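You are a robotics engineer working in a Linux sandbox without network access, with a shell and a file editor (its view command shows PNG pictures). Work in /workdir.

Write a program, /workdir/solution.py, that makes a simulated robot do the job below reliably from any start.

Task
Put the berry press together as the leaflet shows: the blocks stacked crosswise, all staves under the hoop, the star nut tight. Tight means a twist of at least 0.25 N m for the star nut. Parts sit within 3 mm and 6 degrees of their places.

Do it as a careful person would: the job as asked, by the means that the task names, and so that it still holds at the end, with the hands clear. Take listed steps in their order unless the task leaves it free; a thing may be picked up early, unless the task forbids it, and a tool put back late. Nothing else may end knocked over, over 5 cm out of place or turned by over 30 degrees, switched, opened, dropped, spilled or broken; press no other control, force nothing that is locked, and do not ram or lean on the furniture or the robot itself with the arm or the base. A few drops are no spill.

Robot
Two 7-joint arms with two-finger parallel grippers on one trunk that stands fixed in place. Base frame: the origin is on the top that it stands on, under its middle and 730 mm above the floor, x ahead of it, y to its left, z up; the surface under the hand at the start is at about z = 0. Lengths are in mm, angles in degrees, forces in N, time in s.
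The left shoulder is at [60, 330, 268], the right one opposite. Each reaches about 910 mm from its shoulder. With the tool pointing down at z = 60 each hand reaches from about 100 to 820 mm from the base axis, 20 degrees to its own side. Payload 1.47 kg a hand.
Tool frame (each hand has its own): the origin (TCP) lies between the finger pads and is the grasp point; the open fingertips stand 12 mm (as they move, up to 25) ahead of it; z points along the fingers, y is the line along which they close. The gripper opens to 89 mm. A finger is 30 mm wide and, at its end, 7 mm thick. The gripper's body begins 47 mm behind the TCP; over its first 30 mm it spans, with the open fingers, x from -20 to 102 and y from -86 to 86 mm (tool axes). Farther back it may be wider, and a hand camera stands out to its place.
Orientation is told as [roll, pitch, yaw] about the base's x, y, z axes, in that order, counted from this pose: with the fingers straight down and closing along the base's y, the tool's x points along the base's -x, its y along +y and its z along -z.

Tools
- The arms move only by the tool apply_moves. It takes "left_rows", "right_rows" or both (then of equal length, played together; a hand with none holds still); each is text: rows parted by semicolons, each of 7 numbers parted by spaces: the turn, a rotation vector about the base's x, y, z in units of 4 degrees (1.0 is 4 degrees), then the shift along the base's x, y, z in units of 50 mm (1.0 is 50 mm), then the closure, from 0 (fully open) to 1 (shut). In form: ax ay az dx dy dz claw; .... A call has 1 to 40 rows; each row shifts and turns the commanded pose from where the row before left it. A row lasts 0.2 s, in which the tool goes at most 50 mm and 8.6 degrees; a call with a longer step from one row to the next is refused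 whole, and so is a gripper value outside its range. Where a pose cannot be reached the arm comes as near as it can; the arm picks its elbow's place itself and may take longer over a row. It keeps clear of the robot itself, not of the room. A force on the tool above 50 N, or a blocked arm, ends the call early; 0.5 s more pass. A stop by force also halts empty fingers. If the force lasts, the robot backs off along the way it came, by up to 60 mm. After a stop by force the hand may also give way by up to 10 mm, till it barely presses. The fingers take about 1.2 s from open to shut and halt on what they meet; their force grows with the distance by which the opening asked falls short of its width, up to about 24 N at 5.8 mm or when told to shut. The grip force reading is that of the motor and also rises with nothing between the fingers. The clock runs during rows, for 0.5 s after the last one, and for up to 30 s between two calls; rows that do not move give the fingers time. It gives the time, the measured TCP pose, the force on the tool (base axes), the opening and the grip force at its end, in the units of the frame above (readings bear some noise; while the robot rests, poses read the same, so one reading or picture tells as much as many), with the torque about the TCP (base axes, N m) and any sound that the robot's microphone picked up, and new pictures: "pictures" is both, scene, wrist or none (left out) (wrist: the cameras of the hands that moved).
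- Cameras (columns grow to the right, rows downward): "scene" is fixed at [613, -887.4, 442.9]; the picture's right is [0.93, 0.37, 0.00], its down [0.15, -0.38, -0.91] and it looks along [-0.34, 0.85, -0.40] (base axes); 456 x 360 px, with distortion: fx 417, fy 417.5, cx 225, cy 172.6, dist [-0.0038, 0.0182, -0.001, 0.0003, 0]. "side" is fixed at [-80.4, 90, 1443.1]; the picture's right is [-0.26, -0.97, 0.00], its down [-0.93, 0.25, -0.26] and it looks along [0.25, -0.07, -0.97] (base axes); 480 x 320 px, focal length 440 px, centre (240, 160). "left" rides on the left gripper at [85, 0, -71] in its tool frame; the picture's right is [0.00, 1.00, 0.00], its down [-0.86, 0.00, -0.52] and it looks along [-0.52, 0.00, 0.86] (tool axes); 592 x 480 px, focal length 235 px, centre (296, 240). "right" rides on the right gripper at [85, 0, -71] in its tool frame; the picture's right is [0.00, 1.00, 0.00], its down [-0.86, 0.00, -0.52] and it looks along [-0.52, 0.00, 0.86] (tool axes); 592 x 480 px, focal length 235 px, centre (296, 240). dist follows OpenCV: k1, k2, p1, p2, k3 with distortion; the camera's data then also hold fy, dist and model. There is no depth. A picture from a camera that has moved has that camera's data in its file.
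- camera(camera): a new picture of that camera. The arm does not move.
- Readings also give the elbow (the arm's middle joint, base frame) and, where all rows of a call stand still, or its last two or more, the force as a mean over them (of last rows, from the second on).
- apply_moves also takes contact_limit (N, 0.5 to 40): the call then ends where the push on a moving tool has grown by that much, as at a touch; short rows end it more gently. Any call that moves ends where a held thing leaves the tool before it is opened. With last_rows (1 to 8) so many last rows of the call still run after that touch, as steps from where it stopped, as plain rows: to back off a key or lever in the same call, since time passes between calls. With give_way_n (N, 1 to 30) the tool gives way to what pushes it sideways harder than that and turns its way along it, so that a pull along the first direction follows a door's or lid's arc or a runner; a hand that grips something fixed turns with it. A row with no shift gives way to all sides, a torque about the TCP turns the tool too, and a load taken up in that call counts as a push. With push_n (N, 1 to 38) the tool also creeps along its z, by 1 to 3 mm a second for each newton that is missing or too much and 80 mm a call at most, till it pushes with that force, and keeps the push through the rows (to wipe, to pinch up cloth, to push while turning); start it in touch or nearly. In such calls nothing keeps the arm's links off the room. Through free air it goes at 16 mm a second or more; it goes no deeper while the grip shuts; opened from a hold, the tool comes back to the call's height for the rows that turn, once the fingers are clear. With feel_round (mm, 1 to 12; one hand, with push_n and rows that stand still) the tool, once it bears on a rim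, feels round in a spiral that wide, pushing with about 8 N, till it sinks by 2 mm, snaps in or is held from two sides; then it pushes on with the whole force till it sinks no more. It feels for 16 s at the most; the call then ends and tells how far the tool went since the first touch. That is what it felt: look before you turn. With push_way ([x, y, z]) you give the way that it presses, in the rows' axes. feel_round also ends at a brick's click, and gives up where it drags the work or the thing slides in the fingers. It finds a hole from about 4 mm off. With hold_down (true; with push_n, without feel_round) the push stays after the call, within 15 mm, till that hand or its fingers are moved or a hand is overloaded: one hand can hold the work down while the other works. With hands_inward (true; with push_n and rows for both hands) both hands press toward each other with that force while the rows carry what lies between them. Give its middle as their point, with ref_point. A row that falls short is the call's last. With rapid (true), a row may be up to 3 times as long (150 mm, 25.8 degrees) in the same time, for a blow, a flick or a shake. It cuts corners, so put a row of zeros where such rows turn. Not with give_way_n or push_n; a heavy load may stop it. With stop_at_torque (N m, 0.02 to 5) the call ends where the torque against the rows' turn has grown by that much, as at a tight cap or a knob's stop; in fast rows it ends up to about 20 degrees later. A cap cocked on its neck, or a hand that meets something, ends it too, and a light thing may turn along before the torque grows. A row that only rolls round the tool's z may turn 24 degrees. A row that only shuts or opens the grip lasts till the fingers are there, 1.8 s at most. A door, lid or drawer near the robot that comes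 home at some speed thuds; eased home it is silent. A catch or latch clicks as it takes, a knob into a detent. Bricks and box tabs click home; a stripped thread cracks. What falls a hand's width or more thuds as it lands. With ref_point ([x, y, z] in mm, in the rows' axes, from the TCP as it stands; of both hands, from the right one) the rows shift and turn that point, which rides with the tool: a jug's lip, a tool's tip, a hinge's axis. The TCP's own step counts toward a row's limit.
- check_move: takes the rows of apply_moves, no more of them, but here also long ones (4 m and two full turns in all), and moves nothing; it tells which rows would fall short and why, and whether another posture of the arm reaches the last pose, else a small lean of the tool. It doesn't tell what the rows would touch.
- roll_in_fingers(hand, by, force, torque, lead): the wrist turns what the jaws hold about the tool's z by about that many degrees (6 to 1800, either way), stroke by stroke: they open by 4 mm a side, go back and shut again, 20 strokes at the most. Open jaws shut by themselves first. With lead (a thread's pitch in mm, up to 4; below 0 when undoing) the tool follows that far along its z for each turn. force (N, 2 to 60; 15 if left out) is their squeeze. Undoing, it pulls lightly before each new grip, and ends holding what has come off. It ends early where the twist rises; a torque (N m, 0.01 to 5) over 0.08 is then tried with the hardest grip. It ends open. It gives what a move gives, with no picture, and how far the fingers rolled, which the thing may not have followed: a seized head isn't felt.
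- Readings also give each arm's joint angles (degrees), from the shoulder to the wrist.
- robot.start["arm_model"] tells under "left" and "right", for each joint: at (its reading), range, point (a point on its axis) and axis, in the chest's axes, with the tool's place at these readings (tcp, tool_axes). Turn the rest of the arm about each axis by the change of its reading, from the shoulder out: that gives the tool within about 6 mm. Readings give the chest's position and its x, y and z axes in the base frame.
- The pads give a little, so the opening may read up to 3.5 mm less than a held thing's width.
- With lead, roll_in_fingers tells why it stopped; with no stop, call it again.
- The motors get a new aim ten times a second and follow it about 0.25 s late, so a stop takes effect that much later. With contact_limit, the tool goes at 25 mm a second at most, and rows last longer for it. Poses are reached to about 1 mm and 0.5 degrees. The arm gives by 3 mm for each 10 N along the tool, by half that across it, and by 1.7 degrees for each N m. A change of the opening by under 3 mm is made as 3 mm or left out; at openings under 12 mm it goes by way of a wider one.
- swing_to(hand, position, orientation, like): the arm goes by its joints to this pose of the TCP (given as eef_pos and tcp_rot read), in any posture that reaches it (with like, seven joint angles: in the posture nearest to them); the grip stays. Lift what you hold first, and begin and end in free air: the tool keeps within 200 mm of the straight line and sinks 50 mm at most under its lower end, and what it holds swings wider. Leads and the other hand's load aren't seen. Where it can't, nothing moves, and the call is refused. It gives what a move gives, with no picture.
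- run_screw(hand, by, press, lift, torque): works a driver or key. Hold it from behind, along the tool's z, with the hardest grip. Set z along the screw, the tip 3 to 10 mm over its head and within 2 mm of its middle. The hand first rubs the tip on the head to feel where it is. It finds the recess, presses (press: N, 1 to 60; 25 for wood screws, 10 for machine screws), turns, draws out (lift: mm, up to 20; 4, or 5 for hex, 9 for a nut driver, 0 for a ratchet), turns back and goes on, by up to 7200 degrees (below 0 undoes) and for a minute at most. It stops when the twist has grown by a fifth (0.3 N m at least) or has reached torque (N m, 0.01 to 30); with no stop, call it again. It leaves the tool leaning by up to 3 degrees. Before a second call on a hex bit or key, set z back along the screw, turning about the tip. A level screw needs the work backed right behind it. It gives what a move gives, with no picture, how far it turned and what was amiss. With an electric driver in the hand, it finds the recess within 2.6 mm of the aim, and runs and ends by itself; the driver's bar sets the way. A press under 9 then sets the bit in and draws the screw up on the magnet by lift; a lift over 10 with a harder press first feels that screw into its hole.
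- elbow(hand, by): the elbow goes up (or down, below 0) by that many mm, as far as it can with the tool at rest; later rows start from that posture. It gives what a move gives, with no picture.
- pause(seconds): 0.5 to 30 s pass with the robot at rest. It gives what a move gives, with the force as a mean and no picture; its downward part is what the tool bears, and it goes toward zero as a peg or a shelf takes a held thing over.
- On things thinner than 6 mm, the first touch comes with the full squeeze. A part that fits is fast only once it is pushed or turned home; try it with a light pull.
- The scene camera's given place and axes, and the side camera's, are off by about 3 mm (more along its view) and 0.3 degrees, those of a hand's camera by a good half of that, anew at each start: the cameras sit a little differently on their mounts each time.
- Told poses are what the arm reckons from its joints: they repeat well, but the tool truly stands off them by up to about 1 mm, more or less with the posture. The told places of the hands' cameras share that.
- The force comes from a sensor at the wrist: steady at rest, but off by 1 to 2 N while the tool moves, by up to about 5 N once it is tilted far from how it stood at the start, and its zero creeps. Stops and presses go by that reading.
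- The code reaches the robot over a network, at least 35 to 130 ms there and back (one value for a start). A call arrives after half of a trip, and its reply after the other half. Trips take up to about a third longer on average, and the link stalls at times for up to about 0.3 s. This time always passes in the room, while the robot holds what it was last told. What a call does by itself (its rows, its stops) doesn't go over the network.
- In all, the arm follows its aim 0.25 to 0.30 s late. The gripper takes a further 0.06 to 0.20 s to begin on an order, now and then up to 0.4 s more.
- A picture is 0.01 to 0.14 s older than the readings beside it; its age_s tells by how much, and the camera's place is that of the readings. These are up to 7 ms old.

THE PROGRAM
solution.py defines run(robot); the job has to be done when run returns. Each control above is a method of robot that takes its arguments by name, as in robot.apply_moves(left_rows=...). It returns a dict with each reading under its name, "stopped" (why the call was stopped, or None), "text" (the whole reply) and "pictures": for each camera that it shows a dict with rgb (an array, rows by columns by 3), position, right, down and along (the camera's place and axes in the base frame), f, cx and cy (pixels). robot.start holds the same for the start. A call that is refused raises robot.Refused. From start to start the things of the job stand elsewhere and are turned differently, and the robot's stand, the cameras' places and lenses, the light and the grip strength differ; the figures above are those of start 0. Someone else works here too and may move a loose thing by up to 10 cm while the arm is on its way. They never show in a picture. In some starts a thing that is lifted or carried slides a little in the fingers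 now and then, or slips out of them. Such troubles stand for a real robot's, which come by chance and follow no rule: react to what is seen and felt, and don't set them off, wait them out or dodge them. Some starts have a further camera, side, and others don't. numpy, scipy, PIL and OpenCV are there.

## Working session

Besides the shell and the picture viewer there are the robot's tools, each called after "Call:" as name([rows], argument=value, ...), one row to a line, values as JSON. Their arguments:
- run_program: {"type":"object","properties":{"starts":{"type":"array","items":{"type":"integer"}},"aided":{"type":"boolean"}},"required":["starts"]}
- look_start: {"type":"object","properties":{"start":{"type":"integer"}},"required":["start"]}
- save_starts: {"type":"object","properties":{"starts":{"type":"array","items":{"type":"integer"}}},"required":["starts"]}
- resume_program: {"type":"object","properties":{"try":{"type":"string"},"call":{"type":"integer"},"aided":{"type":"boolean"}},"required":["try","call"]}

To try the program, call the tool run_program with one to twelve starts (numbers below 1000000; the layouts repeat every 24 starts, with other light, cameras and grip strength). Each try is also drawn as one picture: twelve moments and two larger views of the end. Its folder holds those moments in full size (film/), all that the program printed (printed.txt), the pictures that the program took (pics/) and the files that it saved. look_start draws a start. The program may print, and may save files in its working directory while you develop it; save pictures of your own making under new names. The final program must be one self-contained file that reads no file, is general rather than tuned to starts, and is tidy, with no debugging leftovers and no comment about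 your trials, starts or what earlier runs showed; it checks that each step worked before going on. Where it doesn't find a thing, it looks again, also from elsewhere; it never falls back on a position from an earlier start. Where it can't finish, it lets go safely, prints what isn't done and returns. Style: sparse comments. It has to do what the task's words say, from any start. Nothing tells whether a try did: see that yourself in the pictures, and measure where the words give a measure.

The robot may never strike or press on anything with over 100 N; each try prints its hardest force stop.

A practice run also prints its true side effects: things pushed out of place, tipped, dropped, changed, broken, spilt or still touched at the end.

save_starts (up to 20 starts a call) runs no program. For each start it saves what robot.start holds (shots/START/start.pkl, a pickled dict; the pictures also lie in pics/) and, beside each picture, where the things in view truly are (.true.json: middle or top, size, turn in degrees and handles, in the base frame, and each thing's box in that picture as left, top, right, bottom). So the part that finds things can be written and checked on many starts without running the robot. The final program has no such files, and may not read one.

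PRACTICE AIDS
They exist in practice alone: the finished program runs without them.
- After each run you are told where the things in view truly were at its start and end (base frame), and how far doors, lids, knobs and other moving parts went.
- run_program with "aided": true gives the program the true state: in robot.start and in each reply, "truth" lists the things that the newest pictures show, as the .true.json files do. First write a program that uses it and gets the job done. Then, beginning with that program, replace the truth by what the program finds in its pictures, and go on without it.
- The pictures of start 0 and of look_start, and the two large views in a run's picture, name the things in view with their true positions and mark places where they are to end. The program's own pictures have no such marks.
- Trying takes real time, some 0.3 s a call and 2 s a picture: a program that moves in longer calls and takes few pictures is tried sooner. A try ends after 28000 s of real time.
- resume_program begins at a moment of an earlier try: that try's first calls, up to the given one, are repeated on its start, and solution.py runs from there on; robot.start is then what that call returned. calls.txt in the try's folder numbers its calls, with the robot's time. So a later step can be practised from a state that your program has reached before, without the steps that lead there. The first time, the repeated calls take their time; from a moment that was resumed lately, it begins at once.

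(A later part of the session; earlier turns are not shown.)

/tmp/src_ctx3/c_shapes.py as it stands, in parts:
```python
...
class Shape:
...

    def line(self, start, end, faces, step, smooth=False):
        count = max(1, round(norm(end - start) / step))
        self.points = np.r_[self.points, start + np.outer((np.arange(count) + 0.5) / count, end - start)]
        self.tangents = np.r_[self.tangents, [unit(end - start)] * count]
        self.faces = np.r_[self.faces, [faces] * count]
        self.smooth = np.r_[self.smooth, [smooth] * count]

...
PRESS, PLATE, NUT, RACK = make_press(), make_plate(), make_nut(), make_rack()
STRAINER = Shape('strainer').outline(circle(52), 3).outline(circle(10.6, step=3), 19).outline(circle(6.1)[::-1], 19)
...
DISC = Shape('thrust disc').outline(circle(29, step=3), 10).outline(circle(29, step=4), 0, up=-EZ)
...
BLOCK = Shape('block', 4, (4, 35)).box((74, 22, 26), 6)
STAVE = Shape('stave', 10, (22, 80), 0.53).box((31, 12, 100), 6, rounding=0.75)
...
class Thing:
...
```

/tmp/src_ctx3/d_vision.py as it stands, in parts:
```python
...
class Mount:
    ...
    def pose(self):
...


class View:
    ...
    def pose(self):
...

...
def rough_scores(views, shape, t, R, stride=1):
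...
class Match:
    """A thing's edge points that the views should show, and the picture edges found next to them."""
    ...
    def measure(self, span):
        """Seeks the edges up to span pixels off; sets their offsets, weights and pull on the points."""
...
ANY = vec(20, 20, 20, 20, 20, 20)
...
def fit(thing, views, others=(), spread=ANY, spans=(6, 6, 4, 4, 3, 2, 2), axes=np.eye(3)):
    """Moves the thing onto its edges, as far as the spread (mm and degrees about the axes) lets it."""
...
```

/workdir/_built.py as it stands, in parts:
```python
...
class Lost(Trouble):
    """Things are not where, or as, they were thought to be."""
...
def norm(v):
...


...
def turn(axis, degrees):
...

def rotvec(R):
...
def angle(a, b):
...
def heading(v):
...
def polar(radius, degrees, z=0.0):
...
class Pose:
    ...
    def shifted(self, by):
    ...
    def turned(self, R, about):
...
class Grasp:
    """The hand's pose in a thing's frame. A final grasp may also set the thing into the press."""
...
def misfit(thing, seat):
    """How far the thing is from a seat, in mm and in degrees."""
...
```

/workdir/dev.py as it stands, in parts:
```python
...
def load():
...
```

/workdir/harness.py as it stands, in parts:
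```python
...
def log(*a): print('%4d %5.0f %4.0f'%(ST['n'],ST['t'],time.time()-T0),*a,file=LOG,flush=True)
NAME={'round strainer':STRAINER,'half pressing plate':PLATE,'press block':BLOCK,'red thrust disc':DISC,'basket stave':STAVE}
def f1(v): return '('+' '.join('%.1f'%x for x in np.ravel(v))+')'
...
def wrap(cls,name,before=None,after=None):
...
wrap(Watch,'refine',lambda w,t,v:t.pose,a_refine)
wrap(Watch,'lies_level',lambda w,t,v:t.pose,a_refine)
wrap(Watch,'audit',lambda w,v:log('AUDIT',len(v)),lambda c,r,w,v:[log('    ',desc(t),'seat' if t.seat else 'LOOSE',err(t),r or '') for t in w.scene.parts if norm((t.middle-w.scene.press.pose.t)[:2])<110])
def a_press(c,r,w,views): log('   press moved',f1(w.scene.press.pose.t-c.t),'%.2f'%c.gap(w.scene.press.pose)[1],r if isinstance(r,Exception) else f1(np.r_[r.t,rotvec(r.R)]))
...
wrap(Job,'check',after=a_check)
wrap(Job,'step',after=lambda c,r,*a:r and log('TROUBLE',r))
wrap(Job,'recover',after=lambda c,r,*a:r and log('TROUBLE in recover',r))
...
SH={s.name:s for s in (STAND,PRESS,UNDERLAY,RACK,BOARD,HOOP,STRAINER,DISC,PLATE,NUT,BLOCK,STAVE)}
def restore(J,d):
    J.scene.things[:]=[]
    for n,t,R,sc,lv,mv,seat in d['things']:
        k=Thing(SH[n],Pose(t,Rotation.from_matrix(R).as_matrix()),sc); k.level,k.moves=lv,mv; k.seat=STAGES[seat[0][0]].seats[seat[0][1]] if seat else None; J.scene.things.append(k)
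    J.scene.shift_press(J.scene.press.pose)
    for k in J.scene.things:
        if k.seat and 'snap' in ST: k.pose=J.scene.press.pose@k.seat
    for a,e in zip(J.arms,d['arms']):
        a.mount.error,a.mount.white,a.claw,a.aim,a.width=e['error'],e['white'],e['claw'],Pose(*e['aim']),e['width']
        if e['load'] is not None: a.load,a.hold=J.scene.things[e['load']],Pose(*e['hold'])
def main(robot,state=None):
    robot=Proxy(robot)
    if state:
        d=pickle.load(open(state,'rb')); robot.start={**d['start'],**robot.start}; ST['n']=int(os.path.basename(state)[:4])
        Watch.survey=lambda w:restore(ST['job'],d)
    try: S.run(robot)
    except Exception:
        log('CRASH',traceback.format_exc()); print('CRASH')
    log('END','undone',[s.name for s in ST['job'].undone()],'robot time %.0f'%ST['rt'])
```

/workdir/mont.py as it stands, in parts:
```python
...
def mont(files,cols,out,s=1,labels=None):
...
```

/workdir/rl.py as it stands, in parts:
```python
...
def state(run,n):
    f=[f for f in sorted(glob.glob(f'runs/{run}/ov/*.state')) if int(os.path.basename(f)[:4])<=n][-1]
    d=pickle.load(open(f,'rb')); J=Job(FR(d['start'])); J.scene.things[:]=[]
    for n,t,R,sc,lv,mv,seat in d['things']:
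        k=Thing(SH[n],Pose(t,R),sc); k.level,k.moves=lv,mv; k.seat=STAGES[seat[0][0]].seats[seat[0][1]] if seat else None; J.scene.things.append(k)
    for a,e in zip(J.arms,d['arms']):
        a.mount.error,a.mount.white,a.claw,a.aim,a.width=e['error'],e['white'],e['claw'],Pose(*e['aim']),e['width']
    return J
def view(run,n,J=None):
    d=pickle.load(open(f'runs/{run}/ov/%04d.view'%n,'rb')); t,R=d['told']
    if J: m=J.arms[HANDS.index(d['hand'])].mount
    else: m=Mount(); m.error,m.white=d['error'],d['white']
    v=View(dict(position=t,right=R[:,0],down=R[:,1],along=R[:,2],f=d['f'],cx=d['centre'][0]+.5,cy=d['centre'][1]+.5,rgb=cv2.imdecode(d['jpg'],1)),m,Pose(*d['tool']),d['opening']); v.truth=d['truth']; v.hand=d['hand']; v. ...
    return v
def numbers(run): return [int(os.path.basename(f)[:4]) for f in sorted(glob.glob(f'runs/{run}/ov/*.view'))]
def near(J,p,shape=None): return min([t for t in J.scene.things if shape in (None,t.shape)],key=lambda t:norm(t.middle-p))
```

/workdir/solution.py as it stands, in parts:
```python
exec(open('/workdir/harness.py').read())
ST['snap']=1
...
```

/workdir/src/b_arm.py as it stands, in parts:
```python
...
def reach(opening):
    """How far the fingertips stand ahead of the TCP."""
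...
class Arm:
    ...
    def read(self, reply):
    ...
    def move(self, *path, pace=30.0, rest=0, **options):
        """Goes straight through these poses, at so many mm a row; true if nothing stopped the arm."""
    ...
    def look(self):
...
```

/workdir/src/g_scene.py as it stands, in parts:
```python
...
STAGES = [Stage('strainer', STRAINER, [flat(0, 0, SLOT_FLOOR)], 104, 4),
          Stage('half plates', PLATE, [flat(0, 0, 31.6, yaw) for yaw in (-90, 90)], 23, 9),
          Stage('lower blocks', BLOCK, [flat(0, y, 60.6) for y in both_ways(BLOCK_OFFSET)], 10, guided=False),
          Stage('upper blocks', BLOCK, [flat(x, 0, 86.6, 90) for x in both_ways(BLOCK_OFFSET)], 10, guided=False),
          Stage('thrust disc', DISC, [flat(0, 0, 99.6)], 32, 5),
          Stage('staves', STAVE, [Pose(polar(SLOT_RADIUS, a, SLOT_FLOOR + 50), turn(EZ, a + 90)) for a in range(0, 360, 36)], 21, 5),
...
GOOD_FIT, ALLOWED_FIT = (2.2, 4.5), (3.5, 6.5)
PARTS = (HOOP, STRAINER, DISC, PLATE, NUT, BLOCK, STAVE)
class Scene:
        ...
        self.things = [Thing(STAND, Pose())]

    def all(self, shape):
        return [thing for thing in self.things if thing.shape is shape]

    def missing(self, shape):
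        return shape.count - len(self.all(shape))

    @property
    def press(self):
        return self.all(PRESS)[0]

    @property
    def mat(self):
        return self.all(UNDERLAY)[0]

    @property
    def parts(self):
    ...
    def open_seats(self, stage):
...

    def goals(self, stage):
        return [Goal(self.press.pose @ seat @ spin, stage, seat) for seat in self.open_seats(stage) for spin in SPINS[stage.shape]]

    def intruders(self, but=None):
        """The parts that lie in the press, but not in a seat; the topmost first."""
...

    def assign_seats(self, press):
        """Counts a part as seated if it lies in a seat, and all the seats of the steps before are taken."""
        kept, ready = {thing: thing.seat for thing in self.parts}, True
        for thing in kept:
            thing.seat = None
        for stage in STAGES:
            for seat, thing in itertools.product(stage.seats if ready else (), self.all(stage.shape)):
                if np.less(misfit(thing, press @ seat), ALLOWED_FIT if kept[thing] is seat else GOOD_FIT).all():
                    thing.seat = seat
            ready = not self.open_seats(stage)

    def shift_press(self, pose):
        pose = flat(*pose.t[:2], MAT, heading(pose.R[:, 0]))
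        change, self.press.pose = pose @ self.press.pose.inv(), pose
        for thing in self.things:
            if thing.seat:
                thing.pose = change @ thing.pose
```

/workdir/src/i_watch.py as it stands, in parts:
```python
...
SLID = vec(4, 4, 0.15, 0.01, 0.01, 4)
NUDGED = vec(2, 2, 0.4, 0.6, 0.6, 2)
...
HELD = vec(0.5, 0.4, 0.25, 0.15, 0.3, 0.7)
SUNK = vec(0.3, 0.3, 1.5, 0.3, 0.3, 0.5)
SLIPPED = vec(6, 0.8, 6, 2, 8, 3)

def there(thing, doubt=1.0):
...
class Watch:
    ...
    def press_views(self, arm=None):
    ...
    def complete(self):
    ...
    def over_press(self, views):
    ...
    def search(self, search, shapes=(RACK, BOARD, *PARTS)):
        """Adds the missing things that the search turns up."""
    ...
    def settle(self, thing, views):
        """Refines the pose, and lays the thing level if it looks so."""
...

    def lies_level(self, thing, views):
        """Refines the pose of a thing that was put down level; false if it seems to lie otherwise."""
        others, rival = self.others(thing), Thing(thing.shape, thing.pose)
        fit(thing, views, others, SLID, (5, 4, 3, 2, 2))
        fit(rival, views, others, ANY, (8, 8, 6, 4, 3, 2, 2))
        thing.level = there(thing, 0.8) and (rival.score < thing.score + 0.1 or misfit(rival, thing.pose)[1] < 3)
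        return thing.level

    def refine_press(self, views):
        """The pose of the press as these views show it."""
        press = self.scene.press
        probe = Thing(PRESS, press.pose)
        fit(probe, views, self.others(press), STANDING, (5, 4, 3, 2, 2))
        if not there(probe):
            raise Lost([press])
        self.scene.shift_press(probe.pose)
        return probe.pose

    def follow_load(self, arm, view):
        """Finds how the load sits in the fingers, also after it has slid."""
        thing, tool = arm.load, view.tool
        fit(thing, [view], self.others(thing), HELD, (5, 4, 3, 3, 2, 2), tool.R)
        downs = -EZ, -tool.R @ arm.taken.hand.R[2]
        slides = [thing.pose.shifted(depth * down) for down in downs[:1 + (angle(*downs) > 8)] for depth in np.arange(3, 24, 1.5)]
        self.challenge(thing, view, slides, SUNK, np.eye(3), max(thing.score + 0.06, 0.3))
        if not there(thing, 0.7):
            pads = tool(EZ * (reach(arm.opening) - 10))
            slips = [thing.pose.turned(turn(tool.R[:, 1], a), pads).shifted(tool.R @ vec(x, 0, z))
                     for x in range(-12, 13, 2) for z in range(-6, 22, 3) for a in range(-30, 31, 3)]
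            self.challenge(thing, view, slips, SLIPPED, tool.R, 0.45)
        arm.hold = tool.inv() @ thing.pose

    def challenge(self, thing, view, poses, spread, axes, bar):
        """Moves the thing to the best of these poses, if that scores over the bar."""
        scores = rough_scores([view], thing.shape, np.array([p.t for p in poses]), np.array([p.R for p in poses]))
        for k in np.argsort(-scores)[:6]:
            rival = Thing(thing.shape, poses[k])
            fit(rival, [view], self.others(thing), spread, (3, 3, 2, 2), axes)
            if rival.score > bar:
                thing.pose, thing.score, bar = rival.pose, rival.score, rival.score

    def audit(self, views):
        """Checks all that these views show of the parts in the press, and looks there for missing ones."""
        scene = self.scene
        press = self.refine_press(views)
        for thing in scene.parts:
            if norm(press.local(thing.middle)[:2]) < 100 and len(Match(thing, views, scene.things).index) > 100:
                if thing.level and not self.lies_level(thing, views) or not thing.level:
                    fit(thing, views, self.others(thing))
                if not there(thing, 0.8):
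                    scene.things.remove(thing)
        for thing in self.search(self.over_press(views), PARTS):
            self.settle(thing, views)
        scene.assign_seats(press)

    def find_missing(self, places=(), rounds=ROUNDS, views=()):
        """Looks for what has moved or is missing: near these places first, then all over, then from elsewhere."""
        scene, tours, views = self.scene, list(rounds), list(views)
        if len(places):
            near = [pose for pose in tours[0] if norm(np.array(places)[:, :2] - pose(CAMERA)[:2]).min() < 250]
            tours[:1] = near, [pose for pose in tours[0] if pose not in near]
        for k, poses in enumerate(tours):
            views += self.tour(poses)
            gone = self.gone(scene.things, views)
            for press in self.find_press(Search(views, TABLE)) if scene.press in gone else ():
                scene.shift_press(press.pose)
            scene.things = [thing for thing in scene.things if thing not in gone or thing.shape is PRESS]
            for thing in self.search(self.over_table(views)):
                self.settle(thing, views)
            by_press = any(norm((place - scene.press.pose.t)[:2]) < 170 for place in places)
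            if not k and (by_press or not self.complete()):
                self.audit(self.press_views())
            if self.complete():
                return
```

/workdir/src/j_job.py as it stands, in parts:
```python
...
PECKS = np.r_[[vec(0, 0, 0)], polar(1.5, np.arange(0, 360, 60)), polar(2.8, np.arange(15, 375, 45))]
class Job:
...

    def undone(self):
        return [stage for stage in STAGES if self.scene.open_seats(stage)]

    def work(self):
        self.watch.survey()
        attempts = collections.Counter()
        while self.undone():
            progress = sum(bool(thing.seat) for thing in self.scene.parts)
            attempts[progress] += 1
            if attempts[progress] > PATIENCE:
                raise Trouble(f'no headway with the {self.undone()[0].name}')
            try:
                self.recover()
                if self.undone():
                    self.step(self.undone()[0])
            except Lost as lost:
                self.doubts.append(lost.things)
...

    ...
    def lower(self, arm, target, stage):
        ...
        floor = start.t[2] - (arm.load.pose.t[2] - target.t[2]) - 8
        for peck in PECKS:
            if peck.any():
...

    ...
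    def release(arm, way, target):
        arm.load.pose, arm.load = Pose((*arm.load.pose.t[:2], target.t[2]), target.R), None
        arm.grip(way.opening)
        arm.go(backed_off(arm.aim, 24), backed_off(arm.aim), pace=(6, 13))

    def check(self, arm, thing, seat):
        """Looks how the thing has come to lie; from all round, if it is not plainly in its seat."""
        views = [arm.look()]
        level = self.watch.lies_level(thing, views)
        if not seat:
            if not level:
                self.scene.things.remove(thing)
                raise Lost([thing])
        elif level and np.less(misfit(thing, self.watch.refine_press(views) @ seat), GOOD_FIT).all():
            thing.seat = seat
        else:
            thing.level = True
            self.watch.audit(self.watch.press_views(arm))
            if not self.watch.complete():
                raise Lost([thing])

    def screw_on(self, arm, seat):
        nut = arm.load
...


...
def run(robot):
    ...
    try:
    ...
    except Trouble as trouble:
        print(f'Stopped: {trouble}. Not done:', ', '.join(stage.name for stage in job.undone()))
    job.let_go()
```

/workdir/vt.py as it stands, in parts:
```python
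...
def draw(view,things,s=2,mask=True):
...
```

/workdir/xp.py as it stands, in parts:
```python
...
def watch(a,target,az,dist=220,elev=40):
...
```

View /workdir/v/a.png

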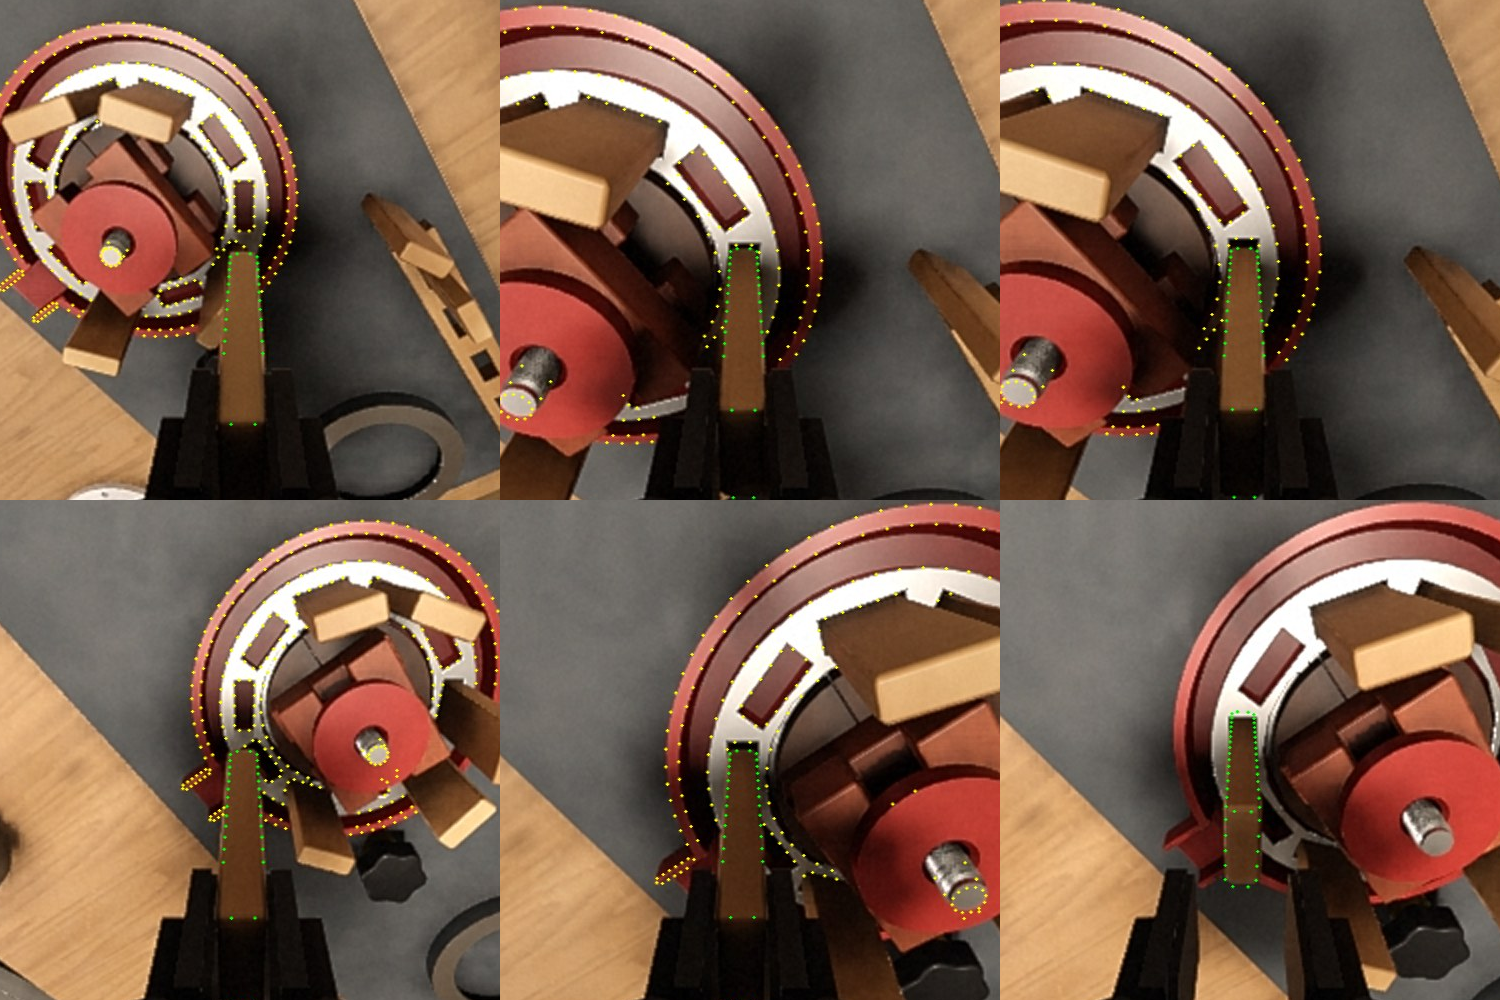

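```bash
cd /workdir; python - <<'E'
def sub(f,a,b,c=1):
    s=open(f).read(); assert s.count(a)>=1,(f,a); open(f,'w').write(s.replace(a,b,c))
def between(f,a,b,new):
    s=open(f).read(); i=s.index(a); j=s.index(b,i) if b else len(s); open(f,'w').write(s[:i]+new+s[j:])
f='src/c_shapes.py'
sub(f,'''    def line(self, start, end, faces, step, smooth=False):
        count = max(1, round(norm(end - start) / step))''','''    def line(self, start, end, faces, step, smooth=False):
        length = norm(end - start)
        count = max(4 if length > 10 else 1, round(length / step))''')
f='src/d_vision.py'
sub(f,'''    @property
    def coverage(self):''','''    def score_along(self, way):
        """The score of those edges that a shift this way would move."""
        weights = (self.pull @ way) ** 2
        return weights @ self.closeness / (weights.sum() + 0.5)

    @property
    def coverage(self):''')
f='src/i_watch.py'
sub(f,'SUNK = vec(0.3, 0.3, 1.5, 0.3, 0.3, 0.5)\n','')
between(f,'    def lies_level(','    def refine_press(','''    def review(self, thing, views):
        """Refines the pose, also if the thing has tilted; false if it is not there."""
        others, rival = self.others(thing), Thing(thing.shape, thing.pose)
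        fit(thing, views, others, SLID if thing.level else NUDGED, (5, 4, 3, 2, 2))
        fit(rival, views, others, ANY, (8, 8, 6, 4, 3, 2, 2))
        if rival.score > max(thing.score + 0.12, 0.45) and max(misfit(rival, thing.pose)) > 3.5:
            thing.pose, thing.score, thing.level = rival.pose, rival.score, False
        return there(thing, 0.8)

''')
between(f,'    def follow_load(','    def find_missing(','''    def follow_load(self, arm, view):
        """Finds how the load sits in the fingers, also after it has slid."""
        thing, tool = arm.load, view.tool
        others, start = self.others(thing), thing.pose

        def held(pose, spread=HELD):
            probe = Thing(thing.shape, pose)
            return fit(probe, [view], others, spread, (4, 3, 3, 2, 2), tool.R)

        best, gain = held(start), 0.2
        firm, downs = best, (-EZ, -tool.R @ arm.taken.hand.R[2])
        for down in downs[:1 + (angle(*downs) > 8)] if len(firm.index) else ():
            slides = [Match(Thing(thing.shape, start.shifted(depth * down)), [view], others) for depth in np.arange(2, 24, 0.75)]
            slides = sorted((slide for slide in slides if len(slide.index)), key=lambda slide: -slide.measure(2).score_along(down))
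            for slid in (held(slide.thing.pose) for slide in slides[:3]):
                better = slid.score_along(down) - firm.score_along(down)
                if better > gain and slid.score > firm.score - 0.02:
                    best, gain = slid, better
        if not there(best.thing, 0.7):
            pads = tool(EZ * (reach(arm.opening) - 10))
            slips = [start.turned(turn(tool.R[:, 1], a), pads).shifted(tool.R @ vec(x, 0, z))
                     for x in range(-12, 13, 2) for z in range(-6, 22, 3) for a in range(-30, 31, 3)]
            scores = rough_scores([view], thing.shape, np.array([p.t for p in slips]), np.array([p.R for p in slips]))
            slipped = max((held(slips[k], SLIPPED) for k in np.argsort(-scores)[:6]), key=lambda match: match.thing.score)
            best = slipped if slipped.thing.score > 0.45 else best
        thing.pose, thing.score = best.thing.pose, best.thing.score
        arm.hold = tool.inv() @ thing.pose

    def audit(self, views):
        """Checks the parts that lie open in the press, and looks there for missing ones."""
        scene = self.scene
        press = self.refine_press(views)
        for thing in scene.exposed():
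            if len(Match(thing, views, scene.things).index) > 60 and not self.review(thing, views):
                scene.things.remove(thing)
        for thing in self.search(self.over_press(views), PARTS):
            self.settle(thing, views)
        scene.assign_seats(press)

''')
f='src/g_scene.py'
between(f,'    def assign_seats(','    def shift_press(','''    def exposed(self):
        """The parts in the press that lie open to view and can have been knocked out of place."""
        k = STAGES.index(self.undone()[0])
        seats = STAGES[k].seats + (STAGES[k - 1].seats if STAGES[k - 1].shape in (BLOCK, STAVE) else [])
        return [thing for thing in self.parts if thing.seat in seats] + self.intruders()

    def assign_seats(self, press):
        """Counts an exposed part as seated if it lies in a seat, and the steps before are done."""
        former = {thing: thing.seat for thing in self.exposed()}
        for thing in former:
            thing.seat = None
        for stage in self.undone():
            for seat, thing in itertools.product(self.open_seats(stage), former):
                limits = ALLOWED_FIT if former[thing] is seat else GOOD_FIT
                if thing.shape is stage.shape and np.less(misfit(thing, press @ seat), limits).all():
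                    thing.seat = seat
            if self.open_seats(stage):
                return

''')
sub(f,'''    def goals(self, stage):''','''    def undone(self):
        return [stage for stage in STAGES if self.open_seats(stage)]

    def goals(self, stage):''')
f='src/j_job.py'
sub(f,'''    def undone(self):
        return [stage for stage in STAGES if self.scene.open_seats(stage)]

''','')
s=open(f).read().replace('self.undone()','self.scene.undone()').replace('job.undone()','job.scene.undone()'); open(f,'w').write(s)
between(f,'    def check(self','    def screw_on','''    def check(self, arm, thing, seat):
        """Looks how the thing has come to lie; from all round, if it is not plainly in its seat."""
        views, released = [arm.look()], thing.pose
        if self.watch.review(thing, views) and thing.level:
            if not seat or np.less(misfit(thing, self.watch.refine_press(views) @ seat), GOOD_FIT).all():
                thing.seat = seat
                return
        thing.pose, thing.level = released, True
        if seat:
            self.watch.audit(self.watch.press_views(arm))
        if not seat or not self.watch.complete():
            raise Lost([thing])

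''')
sub(f,'''        arm.load.pose, arm.load = Pose((*arm.load.pose.t[:2], target.t[2]), target.R), None
''','''        thing, arm.load = arm.load, None
        thing.pose, thing.level = Pose((*thing.pose.t[:2], target.t[2]), target.R), True
''')
between(f,'PECKS =','\n','PECKS = np.r_[[vec(0, 0, 0)], polar(1.4, (0, 180, 90, 270)), polar(2.0, (45, 135, 225, 315)), polar(2.8, (0, 180, 90, 270))]')
sub(f,'''        for peck in PECKS:''','''        for peck in PECKS @ turn(EZ, heading(start.R[:, 0])).T:''')
f='harness.py'
sub(f,"wrap(Watch,'lies_level'","wrap(Watch,'review'")
sub(f,"ST['job'].undone()","ST['job'].scene.undone()")
sub(f,"wrap(Job,'step',after=lambda c,r,*a:r and log('TROUBLE',r))","""class Abort(Exception): pass
def b_step(j,st):
    n=sum(bool(t.seat) for t in j.scene.parts); ST['best']=max(ST.get('best',0),n); ST.setdefault('cnt',collections.Counter())[n]+=1
    if n<ST['best']-ST.get('back',2) or ST['cnt'][n]>ST.get('limit',9) or n>=ST.get('upto',99): raise Abort('%d seated, best %d'%(n,ST['best']))
wrap(Job,'step',b_step,lambda c,r,*a:r and log('TROUBLE',r))""")
sub(f,"    except Exception:\n","    except Abort as e:\n        log('ABORT',e); print('ABORT',e)\n    except Exception:\n")
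sub(f,"for t in w.scene.parts if norm((t.middle-w.scene.press.pose.t)[:2])<110]","for t in w.scene.parts if norm((t.middle-w.scene.press.pose.t)[:2])<110 and not t.seat]")
E
cat >> rl.py <<'E'
def scene_at(run,n):
    """job with the scene as it was at view n, and the view"""
    d=pickle.load(open(f'runs/{run}/ov/%04d.view'%n,'rb')); J=state(run,max(n,int(os.path.basename(sorted(glob.glob(f'runs/{run}/ov/*.state'))[0])[:4])))
    J.scene.things[:]=[]
    for nm,t,R,lv,seat in d['things']:
        k=Thing(SH[nm],Pose(t,R)); k.level=lv; k.seat=seat or None; J.scene.things.append(k)
    v=view(run,n,J); arm=J.arms[HANDS.index(d['hand'])]; arm.pose=arm.aim=v.tool; arm.opening=d['opening']; arm.load=None
    if d['hold']:
        nm,t,R,TR=d['hold']; arm.hold=Pose(t,R); arm.load=near(J,(v.tool@arm.hold)(SH[nm].middle),SH[nm]); arm.load.pose=v.tool@arm.hold
        arm.taken=Way(Pose(R=TR),Grasp(Pose(),0),0)
    return J,arm,v
NAME={'round strainer':STRAINER,'half pressing plate':PLATE,'press block':BLOCK,'red thrust disc':DISC,'basket stave':STAVE}
def err(t,truth):
    L=[k for k in truth if NAME.get(k['name']) is t.shape]
    if not L: return None
    k=min(L,key=lambda k:norm(np.array(k['centre'])-t.middle)); e=t.middle-k['centre']
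    return e if norm(e)<30 else None
E
cat > t_load.py <<'E'
import sys
from rl import *
for run in sys.argv[1:]:
  for n in numbers(run):
    if not os.path.exists(f'runs/{run}/ov/%04d_load.jpg'%n): continue
    J,arm,v=scene_at(run,n); t=arm.load; h=arm.hold; e0=err(t,v.truth); T=time.time()
    J.watch.follow_load(arm,v); e=err(t,v.truth); d=arm.hold(t.shape.middle)-h(t.shape.middle)
    if norm(d)>1.5 or e is not None and norm(e)>2.2: print(run,n,t.shape.name,'sc %.2f'%t.score,'moved',f1(d),f1(rotvec(arm.hold.R@h.R.T)),'err',e0 is not None and f1(e0),'->',e is not None and f1(e),'%.2fs'%(time.time()-T))
E
python t_load.py 024_start1
```

```text
024_start1 376 stave sc 0.48 moved (-0.0 0.0 1.9) (0.0 0.2 0.0) err False -> False 0.05s
024_start1 378 stave sc 0.48 moved (-0.0 -0.1 5.0) (0.0 0.1 -0.1) err False -> False 0.05s
024_start1 396 stave sc 0.49 moved (0.2 -0.1 2.8) (-0.0 0.1 -0.1) err (-1.2 -1.1 0.6) -> (-1.1 -0.8 -2.1) 0.05s
024_start1 398 stave sc 0.52 moved (-0.1 -0.1 -0.1) (-0.0 0.2 -0.1) err (-1.0 -0.9 -2.8) -> (-1.1 -0.9 -2.7) 0.05s
024_start1 568 stave sc 0.48 moved (-0.1 0.3 1.9) (-0.0 0.2 0.2) err (-0.3 -0.3 0.1) -> (-0.2 -0.5 -1.8) 0.04s
024_start1 587 block sc 0.55 moved (-0.5 -0.1 1.8) (-0.0 -0.1 -0.0) err (-0.2 0.4 0.0) -> (-0.3 0.4 -1.9) 0.03s
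024_start1 608 stave sc 0.39 moved (-0.1 0.1 0.0) (0.0 -0.0 0.1) err (1.2 1.9 -0.5) -> (1.3 1.8 -0.5) 0.04s
024_start1 674 stave sc 0.45 moved (-0.1 -0.2 1.9) (0.0 0.1 -0.2) err (-0.2 -0.2 -0.2) -> (-0.2 0.0 -2.1) 0.04s
```

```bash
cd /workdir; head -3 runs/024_start1/calls.txt | cut -c1-150; grep -n "camera" runs/024_start1/calls.txt | sed -n '60,130p' | cut -c1-80 | tail -30 | head -12; tail -1 runs/024_start1/calls.txt | cut -c1-100; tail -1 runs/024_start1/log.txt; sed -i 's/np.arange(2, 24, 0.75)/np.arange(4, 24, 0.75)/; s/^HELD = .*/HELD = vec(0.5, 0.4, 0.5, 0.15, 0.3, 0.7)/' src/i_watch.py; python t_load.py 024_start1
```

```text
1 4.9 s swing_to
2 5.0 s check_move
3 7.1 s apply_moves
376:376 660.9 s camera
378:378 666.2 s camera
380:380 667.3 s camera
385:385 676.1 s camera
388:388 679.4 s camera
390:390 684.6 s camera
396:396 695.1 s camera
398:398 700.3 s camera
414:414 724.3 s camera
418:418 730.7 s camera
421:421 734.5 s camera
424:424 740.9 s camera
976 1650.2 s swing_to
 976  1650 1846 END undone ['strainer', 'half plates', 'lower blocks', 'upper blocks', 'thrust disc', 'staves', 'hoop', 'star nut'] robot time 1021
024_start1 378 stave sc 0.48 moved (0.1 -0.1 4.7) (0.0 0.1 -0.1) err False -> False 0.04s
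024_start1 396 stave sc 0.49 moved (-0.2 -0.2 3.6) (-0.0 0.2 -0.2) err (-1.2 -1.1 0.6) -> (-1.5 -1.2 -3.0) 0.04s
024_start1 398 stave sc 0.53 moved (0.0 -0.1 -0.3) (-0.0 0.2 -0.1) err (-1.0 -0.9 -2.8) -> (-1.1 -0.9 -2.5) 0.05s
024_start1 608 stave sc 0.39 moved (-0.1 0.1 0.0) (0.0 -0.0 0.1) err (1.2 1.9 -0.5) -> (1.3 1.8 -0.5) 0.03s
```

```bash
cd /workdir; cat > /tmp/a.py <<'E'
import sys; sys.path.insert(0,'/workdir')
from rl import *
ims=[]
for n in (304,340,359,376,378,396,398):
    J,arm,v=scene_at('024_start1',n); t=arm.load
    if n==398: arm.hold=h396; t.pose=v.tool@h396
    if n==396: h396=arm.hold
    v.rgb=(255*(v.rgb/255.)**0.6).astype(np.uint8)
    im=draw(v,[t],6,False); ims.append(im[190*6:330*6,278*6:314*6])
    print(n,f1(arm.hold.t),f1(rotvec(arm.hold.R@DOWN)))
mont(ims,7,'v/a.png')
E
python /tmp/a.py
```

```text
304 (-0.3 0.0 52.6) (0.1 -0.0 -0.0)
340 (0.0 0.0 52.6) (-0.1 -0.1 -0.1)
359 (0.2 0.0 53.3) (-0.1 0.0 0.2)
376 (-0.0 0.0 53.3) (-0.1 0.2 0.1)
378 (0.6 -0.0 53.5) (-0.1 0.1 0.1)
396 (0.3 0.0 53.2) (0.0 0.2 -0.0)
398 (0.3 0.0 53.2) (0.0 0.2 -0.0)
```

View /workdir/v/a.png

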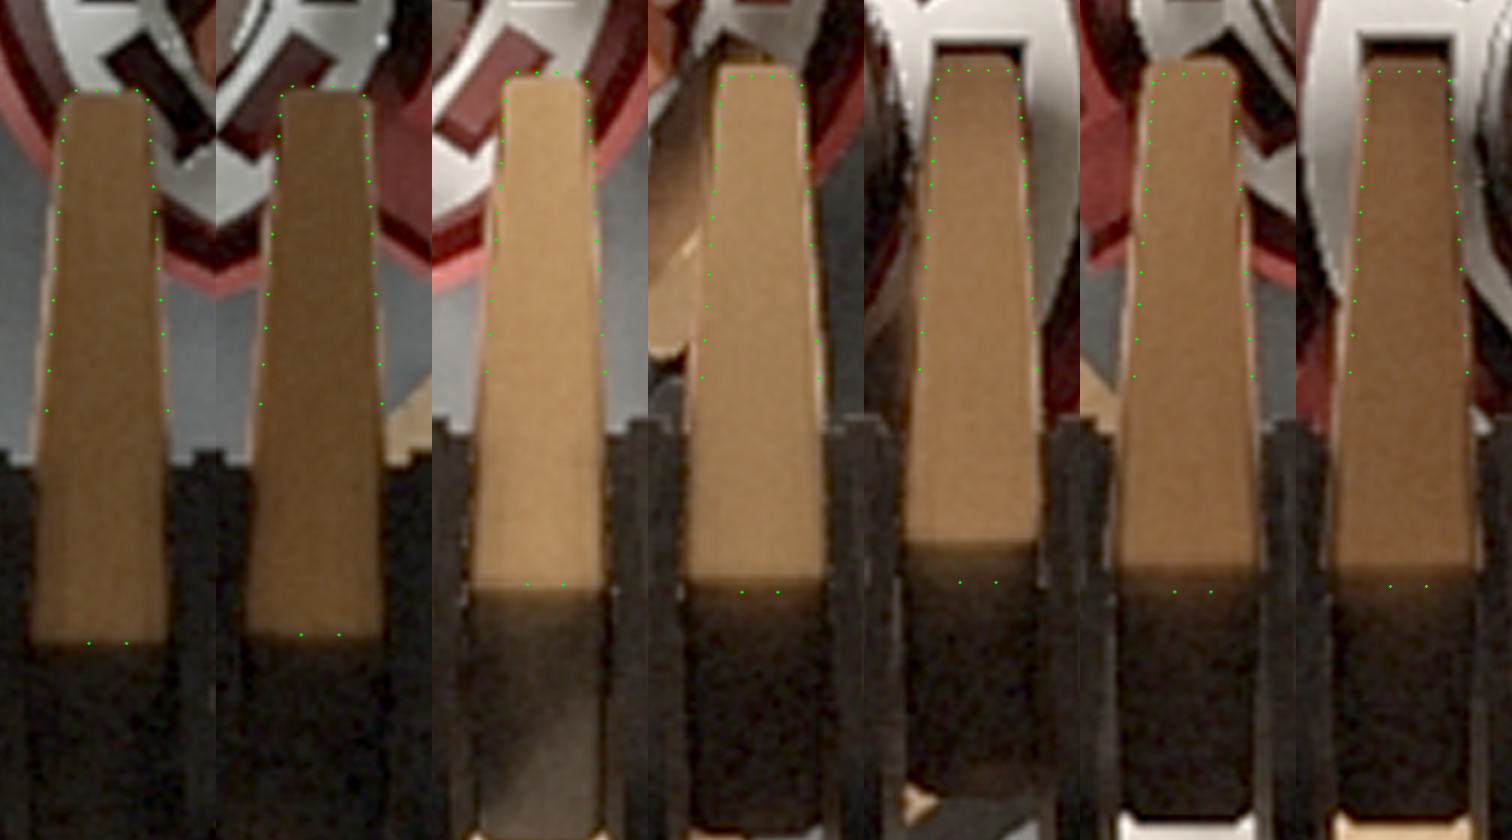

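```bash
cd /workdir; sed -i 's/^HELD = .*/HELD = vec(1.2, 0.4, 0.5, 0.15, 0.2, 0.7)/; s/return fit(probe, \[view\], others, spread, (4, 3, 3, 2, 2), tool.R)/return fit(probe, [view], others, spread, (6, 5, 4, 3, 2, 2), tool.R)/' src/i_watch.py; sed -i 's/norm(d)>1.5 or/norm(d)>float(os.environ.get("M",1.5)) or/' t_load.py; M=0 python t_load.py 024_start1
```

```text
024_start1 304 stave sc 0.50 moved (-0.0 -0.2 0.2) (-0.0 -0.0 -0.1) err (0.7 -0.3 0.1) -> (0.8 -0.2 -0.2) 0.05s
024_start1 306 stave sc 0.48 moved (-0.3 0.0 0.2) (0.0 -0.0 0.0) err (0.2 -0.5 -0.7) -> (0.0 -0.2 -0.8) 0.05s
024_start1 322 stave sc 0.44 moved (0.5 -0.5 0.2) (-0.0 -0.0 -0.3) err (-0.2 -0.9 -0.9) -> (0.3 -0.7 -1.1) 0.04s
024_start1 324 stave sc 0.38 moved (-0.4 0.2 0.1) (-0.0 0.0 0.1) err (1.1 0.2 -0.6) -> (0.6 0.2 -0.7) 0.04s
024_start1 340 stave sc 0.47 moved (-0.2 -0.1 0.2) (0.0 -0.0 -0.1) err (0.4 -1.1 0.2) -> (0.3 -0.8 0.0) 0.05s
024_start1 342 stave sc 0.42 moved (0.0 0.1 0.1) (-0.0 -0.0 0.1) err (0.8 -0.1 -0.0) -> (0.7 -0.2 -0.1) 0.05s
024_start1 359 stave sc 0.46 moved (-0.3 -0.1 0.1) (0.0 -0.0 -0.1) err (1.5 1.0 -0.4) -> (1.2 1.0 -0.4) 0.05s
024_start1 361 stave sc 0.53 moved (-0.7 -0.4 0.0) (0.0 -0.0 -0.3) err (0.8 0.6 -0.1) -> (0.1 0.7 -0.1) 0.05s
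024_start1 376 stave sc 0.53 moved (1.5 -0.0 0.2) (0.0 0.0 -0.0) err False -> False 0.05s
024_start1 378 stave sc 0.48 moved (0.1 -0.1 4.7) (0.0 0.0 -0.1) err False -> False 0.05s
024_start1 380 stave sc 0.55 moved (0.0 -0.2 -0.1) (-0.0 0.0 -0.1) err False -> False 0.05s
024_start1 396 stave sc 0.44 moved (-0.7 -0.2 3.8) (-0.0 0.0 -0.2) err (-1.2 -1.1 0.6) -> (-1.8 -1.5 -3.2) 0.05s
024_start1 398 stave sc 0.52 moved (-0.0 -0.1 -0.3) (-0.0 0.1 -0.1) err (-1.0 -0.9 -2.8) -> (-1.1 -0.9 -2.5) 0.05s
024_start1 483 thrust disc sc 0.62 moved (0.6 0.1 -0.2) (0.0 -0.0 0.0) err (0.2 0.4 -0.9) -> (0.0 0.9 -0.5) 0.06s
024_start1 485 thrust disc sc 0.56 moved (0.2 -0.3 -0.3) (-0.0 -0.0 -0.0) err (-0.4 0.9 -1.1) -> (-0.7 0.9 -0.7) 0.06s
024_start1 547 stave sc 0.52 moved (0.2 0.4 0.1) (-0.0 0.0 0.3) err False -> False 0.04s
024_start1 549 stave sc 0.41 moved (0.5 -0.2 0.2) (-0.0 0.0 -0.1) err False -> False 0.05s
024_start1 568 stave sc 0.47 moved (1.0 0.2 0.2) (-0.0 0.0 0.2) err (-0.3 -0.3 0.1) -> (0.4 0.5 -0.0) 0.04s
024_start1 570 stave sc 0.43 moved (0.7 0.1 0.2) (-0.0 0.0 0.1) err (0.1 0.6 -0.8) -> (0.5 1.2 -1.0) 0.04s
024_start1 587 block sc 0.45 moved (0.1 -0.1 0.2) (-0.0 0.0 -0.1) err (-0.2 0.4 0.0) -> (-0.3 0.5 -0.2) 0.03s
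024_start1 589 block sc 0.50 moved (-0.2 -0.1 -0.3) (-0.0 -0.0 -0.0) err (-0.4 -0.1 -2.1) -> (-0.4 -0.4 -1.9) 0.03s
024_start1 606 stave sc 0.45 moved (-0.6 -0.5 0.1) (-0.0 -0.0 -0.4) err (1.0 1.7 -0.4) -> (0.3 1.4 -0.5) 0.04s
024_start1 608 stave sc 0.45 moved (-0.3 0.1 0.1) (0.0 -0.0 0.1) err (1.2 1.9 -0.5) -> (1.1 1.6 -0.6) 0.04s
024_start1 624 stave sc 0.54 moved (0.2 0.1 0.1) (-0.0 -0.0 0.1) err (0.4 0.7 -0.2) -> (0.7 0.8 -0.3) 0.05s
024_start1 653 block sc 0.56 moved (1.0 -0.2 0.0) (-0.0 -0.0 -0.4) err (-0.3 0.7 0.6) -> (-0.6 1.7 0.6) 0.04s
024_start1 655 block sc 0.52 moved (-0.2 0.0 -0.1) (-0.0 -0.0 0.1) err (-0.3 2.1 0.3) -> (-0.3 1.8 0.4) 0.04s
024_start1 674 stave sc 0.53 moved (1.6 -0.3 0.2) (0.0 0.0 -0.3) err (-0.2 -0.2 -0.2) -> (1.4 0.1 -0.4) 0.04s
024_start1 676 stave sc 0.45 moved (-0.7 -0.1 -0.4) (0.0 0.1 -0.1) err (0.1 0.0 -1.7) -> (-0.6 0.1 -1.3) 0.04s
024_start1 693 stave sc 0.55 moved (-0.2 -0.0 0.1) (0.0 -0.0 -0.0) err (-0.3 -1.0 -1.3) -> (-0.3 -0.8 -1.3) 0.04s
024_start1 695 stave sc 0.45 moved (0.2 0.2 0.1) (-0.0 0.0 0.2) err (0.2 -0.6 -0.7) -> (0.1 -0.8 -0.7) 0.04s
024_start1 713 block sc 0.57 moved (-0.9 -0.1 -0.5) (0.0 0.0 -0.3) err (0.1 -1.2 -0.5) -> (-0.3 -0.3 -0.2) 0.05s
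024_start1 715 block sc 0.54 moved (-0.3 -0.1 -0.4) (0.0 0.0 0.0) err (0.2 -0.6 -0.5) -> (0.1 -0.2 -0.2) 0.05s
024_start1 733 block sc 0.48 moved (0.9 0.0 0.2) (0.0 -0.0 -0.1) err (0.1 -0.1 -0.7) -> (0.9 -0.5 -0.6) 0.04s
024_start1 735 block sc 0.47 moved (0.8 -0.0 -0.2) (-0.0 0.0 0.3) err (0.5 -0.5 -0.2) -> (1.1 -0.9 0.1) 0.05s
```

```bash
cd /workdir; sed -i 's/^HELD = .*/HELD = vec(0.6, 0.4, 0.5, 0.15, 0.2, 0.7)/' src/i_watch.py; python - <<'E'
f='/workdir/src/j_job.py'; s=open(f).read(); i=s.index('PECKS ='); j=s.index('\n',i)
s=s[:i]+'PECKS = np.r_[[vec(0, 0, 0)], polar(1.4, (0, 180, 90, 270)), polar(2.8, (0, 180)), polar(2, (45, 135, 225, 315)), polar(2.8, (90, 270))]'+s[j:]
open(f,'w').write(s)
E
cat > solution.py <<'E'
exec(open('/workdir/harness.py').read())
def run(robot): main(robot,'/workdir/runs/024_start1/ov/0385_plan.state')
E
python - <<'E'
f='/workdir/harness.py'; s=open(f).read()
s=s.replace("        if e['load'] is not None","        a.aim=a.pose if max(a.aim.gap(a.pose))>3 else a.aim\n        if e['load'] is not None")
open(f,'w').write(s)
E
```

```text
(no output)
```

Call:
resume_program(try="024_start1", call=385, aided=true)

```text
start 1: the program ran to its end; ended at 1239 s after 215 calls; force stops 0; side effects: none; picture: runs/025_start1/film.png
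truly, at the start (base frame, mm): round strainer middle [337.0, 94.0, 18.0], turned -85.0 degrees; half pressing plate middle [391.0, 260.0, 16.0], turned -90.0 degrees; half pressing plate middle [302.0, 281.0, 16.0], turned 80.0 degrees; press block middle [215.0, 315.0, 21.0], turned -61.0 degrees; press block middle [194.0, 94.0, 21.0], turned 124.0 degrees; press block middle [94.0, -155.0, 13.0], turned -152.0 degrees; press block middle [220.0, -395.0, 21.0], turned -90.0 degrees; red thrust disc middle [390.0, -245.0, 13.0], turned -90.0 degrees; basket stave middle [494.0, -51.0, 58.0], turned 4.0 degrees; basket stave middle [557.0, 112.0, 10.0], turned 114.0 degrees; basket stave middle [569.0, 165.0, 16.0], turned -179.0 degrees; basket stave middle [542.0, 208.0, 50.0], turned 178.0 degrees; basket stave middle [540.0, 348.0, 50.0], turned 7.0 degrees; basket stave middle [470.0, -235.0, 58.0], turned -90.0 degrees; basket stave middle [464.0, -182.0, 58.0], turned 119.0 degrees; basket stave middle [508.0, -369.0, 58.0], turned 46.0 degrees
truly, at the end (base frame, mm): half pressing plate middle [366.0, -74.0, 48.0], turned -89.0 degrees; half pressing plate middle [315.0, -75.0, 48.0], turned 91.0 degrees; press block middle [320.0, -75.0, 95.0], turned -90.0 degrees; press block middle [340.0, -96.0, 69.0], turned 180.0 degrees; press block middle [361.0, -74.0, 95.0], turned 91.0 degrees; press block middle [340.0, -54.0, 69.0], turned 0.0 degrees; red thrust disc middle [341.0, -74.0, 113.0], turned -15.0 degrees; basket stave middle [391.0, -37.0, 86.0], turned -54.0 degrees; basket stave middle [321.0, -14.0, 86.0], turned -162.0 degrees; basket stave middle [276.0, -75.0, 86.0], turned 90.0 degrees; basket stave middle [289.0, -112.0, 86.0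], turned 126.0 degrees; basket stave middle [359.0, -14.0, 86.0], turned -18.0 degrees; basket stave middle [320.0, -135.0, 86.0], turned 162.0 degrees; basket stave middle [288.0, -37.0, 86.0], turned -126.0 degrees; basket stave middle [359.0, -136.0, 86.0], turned 18.0 degrees; basket stave middle [392.0, -112.0, 86.0], turned 54.0 degrees
```

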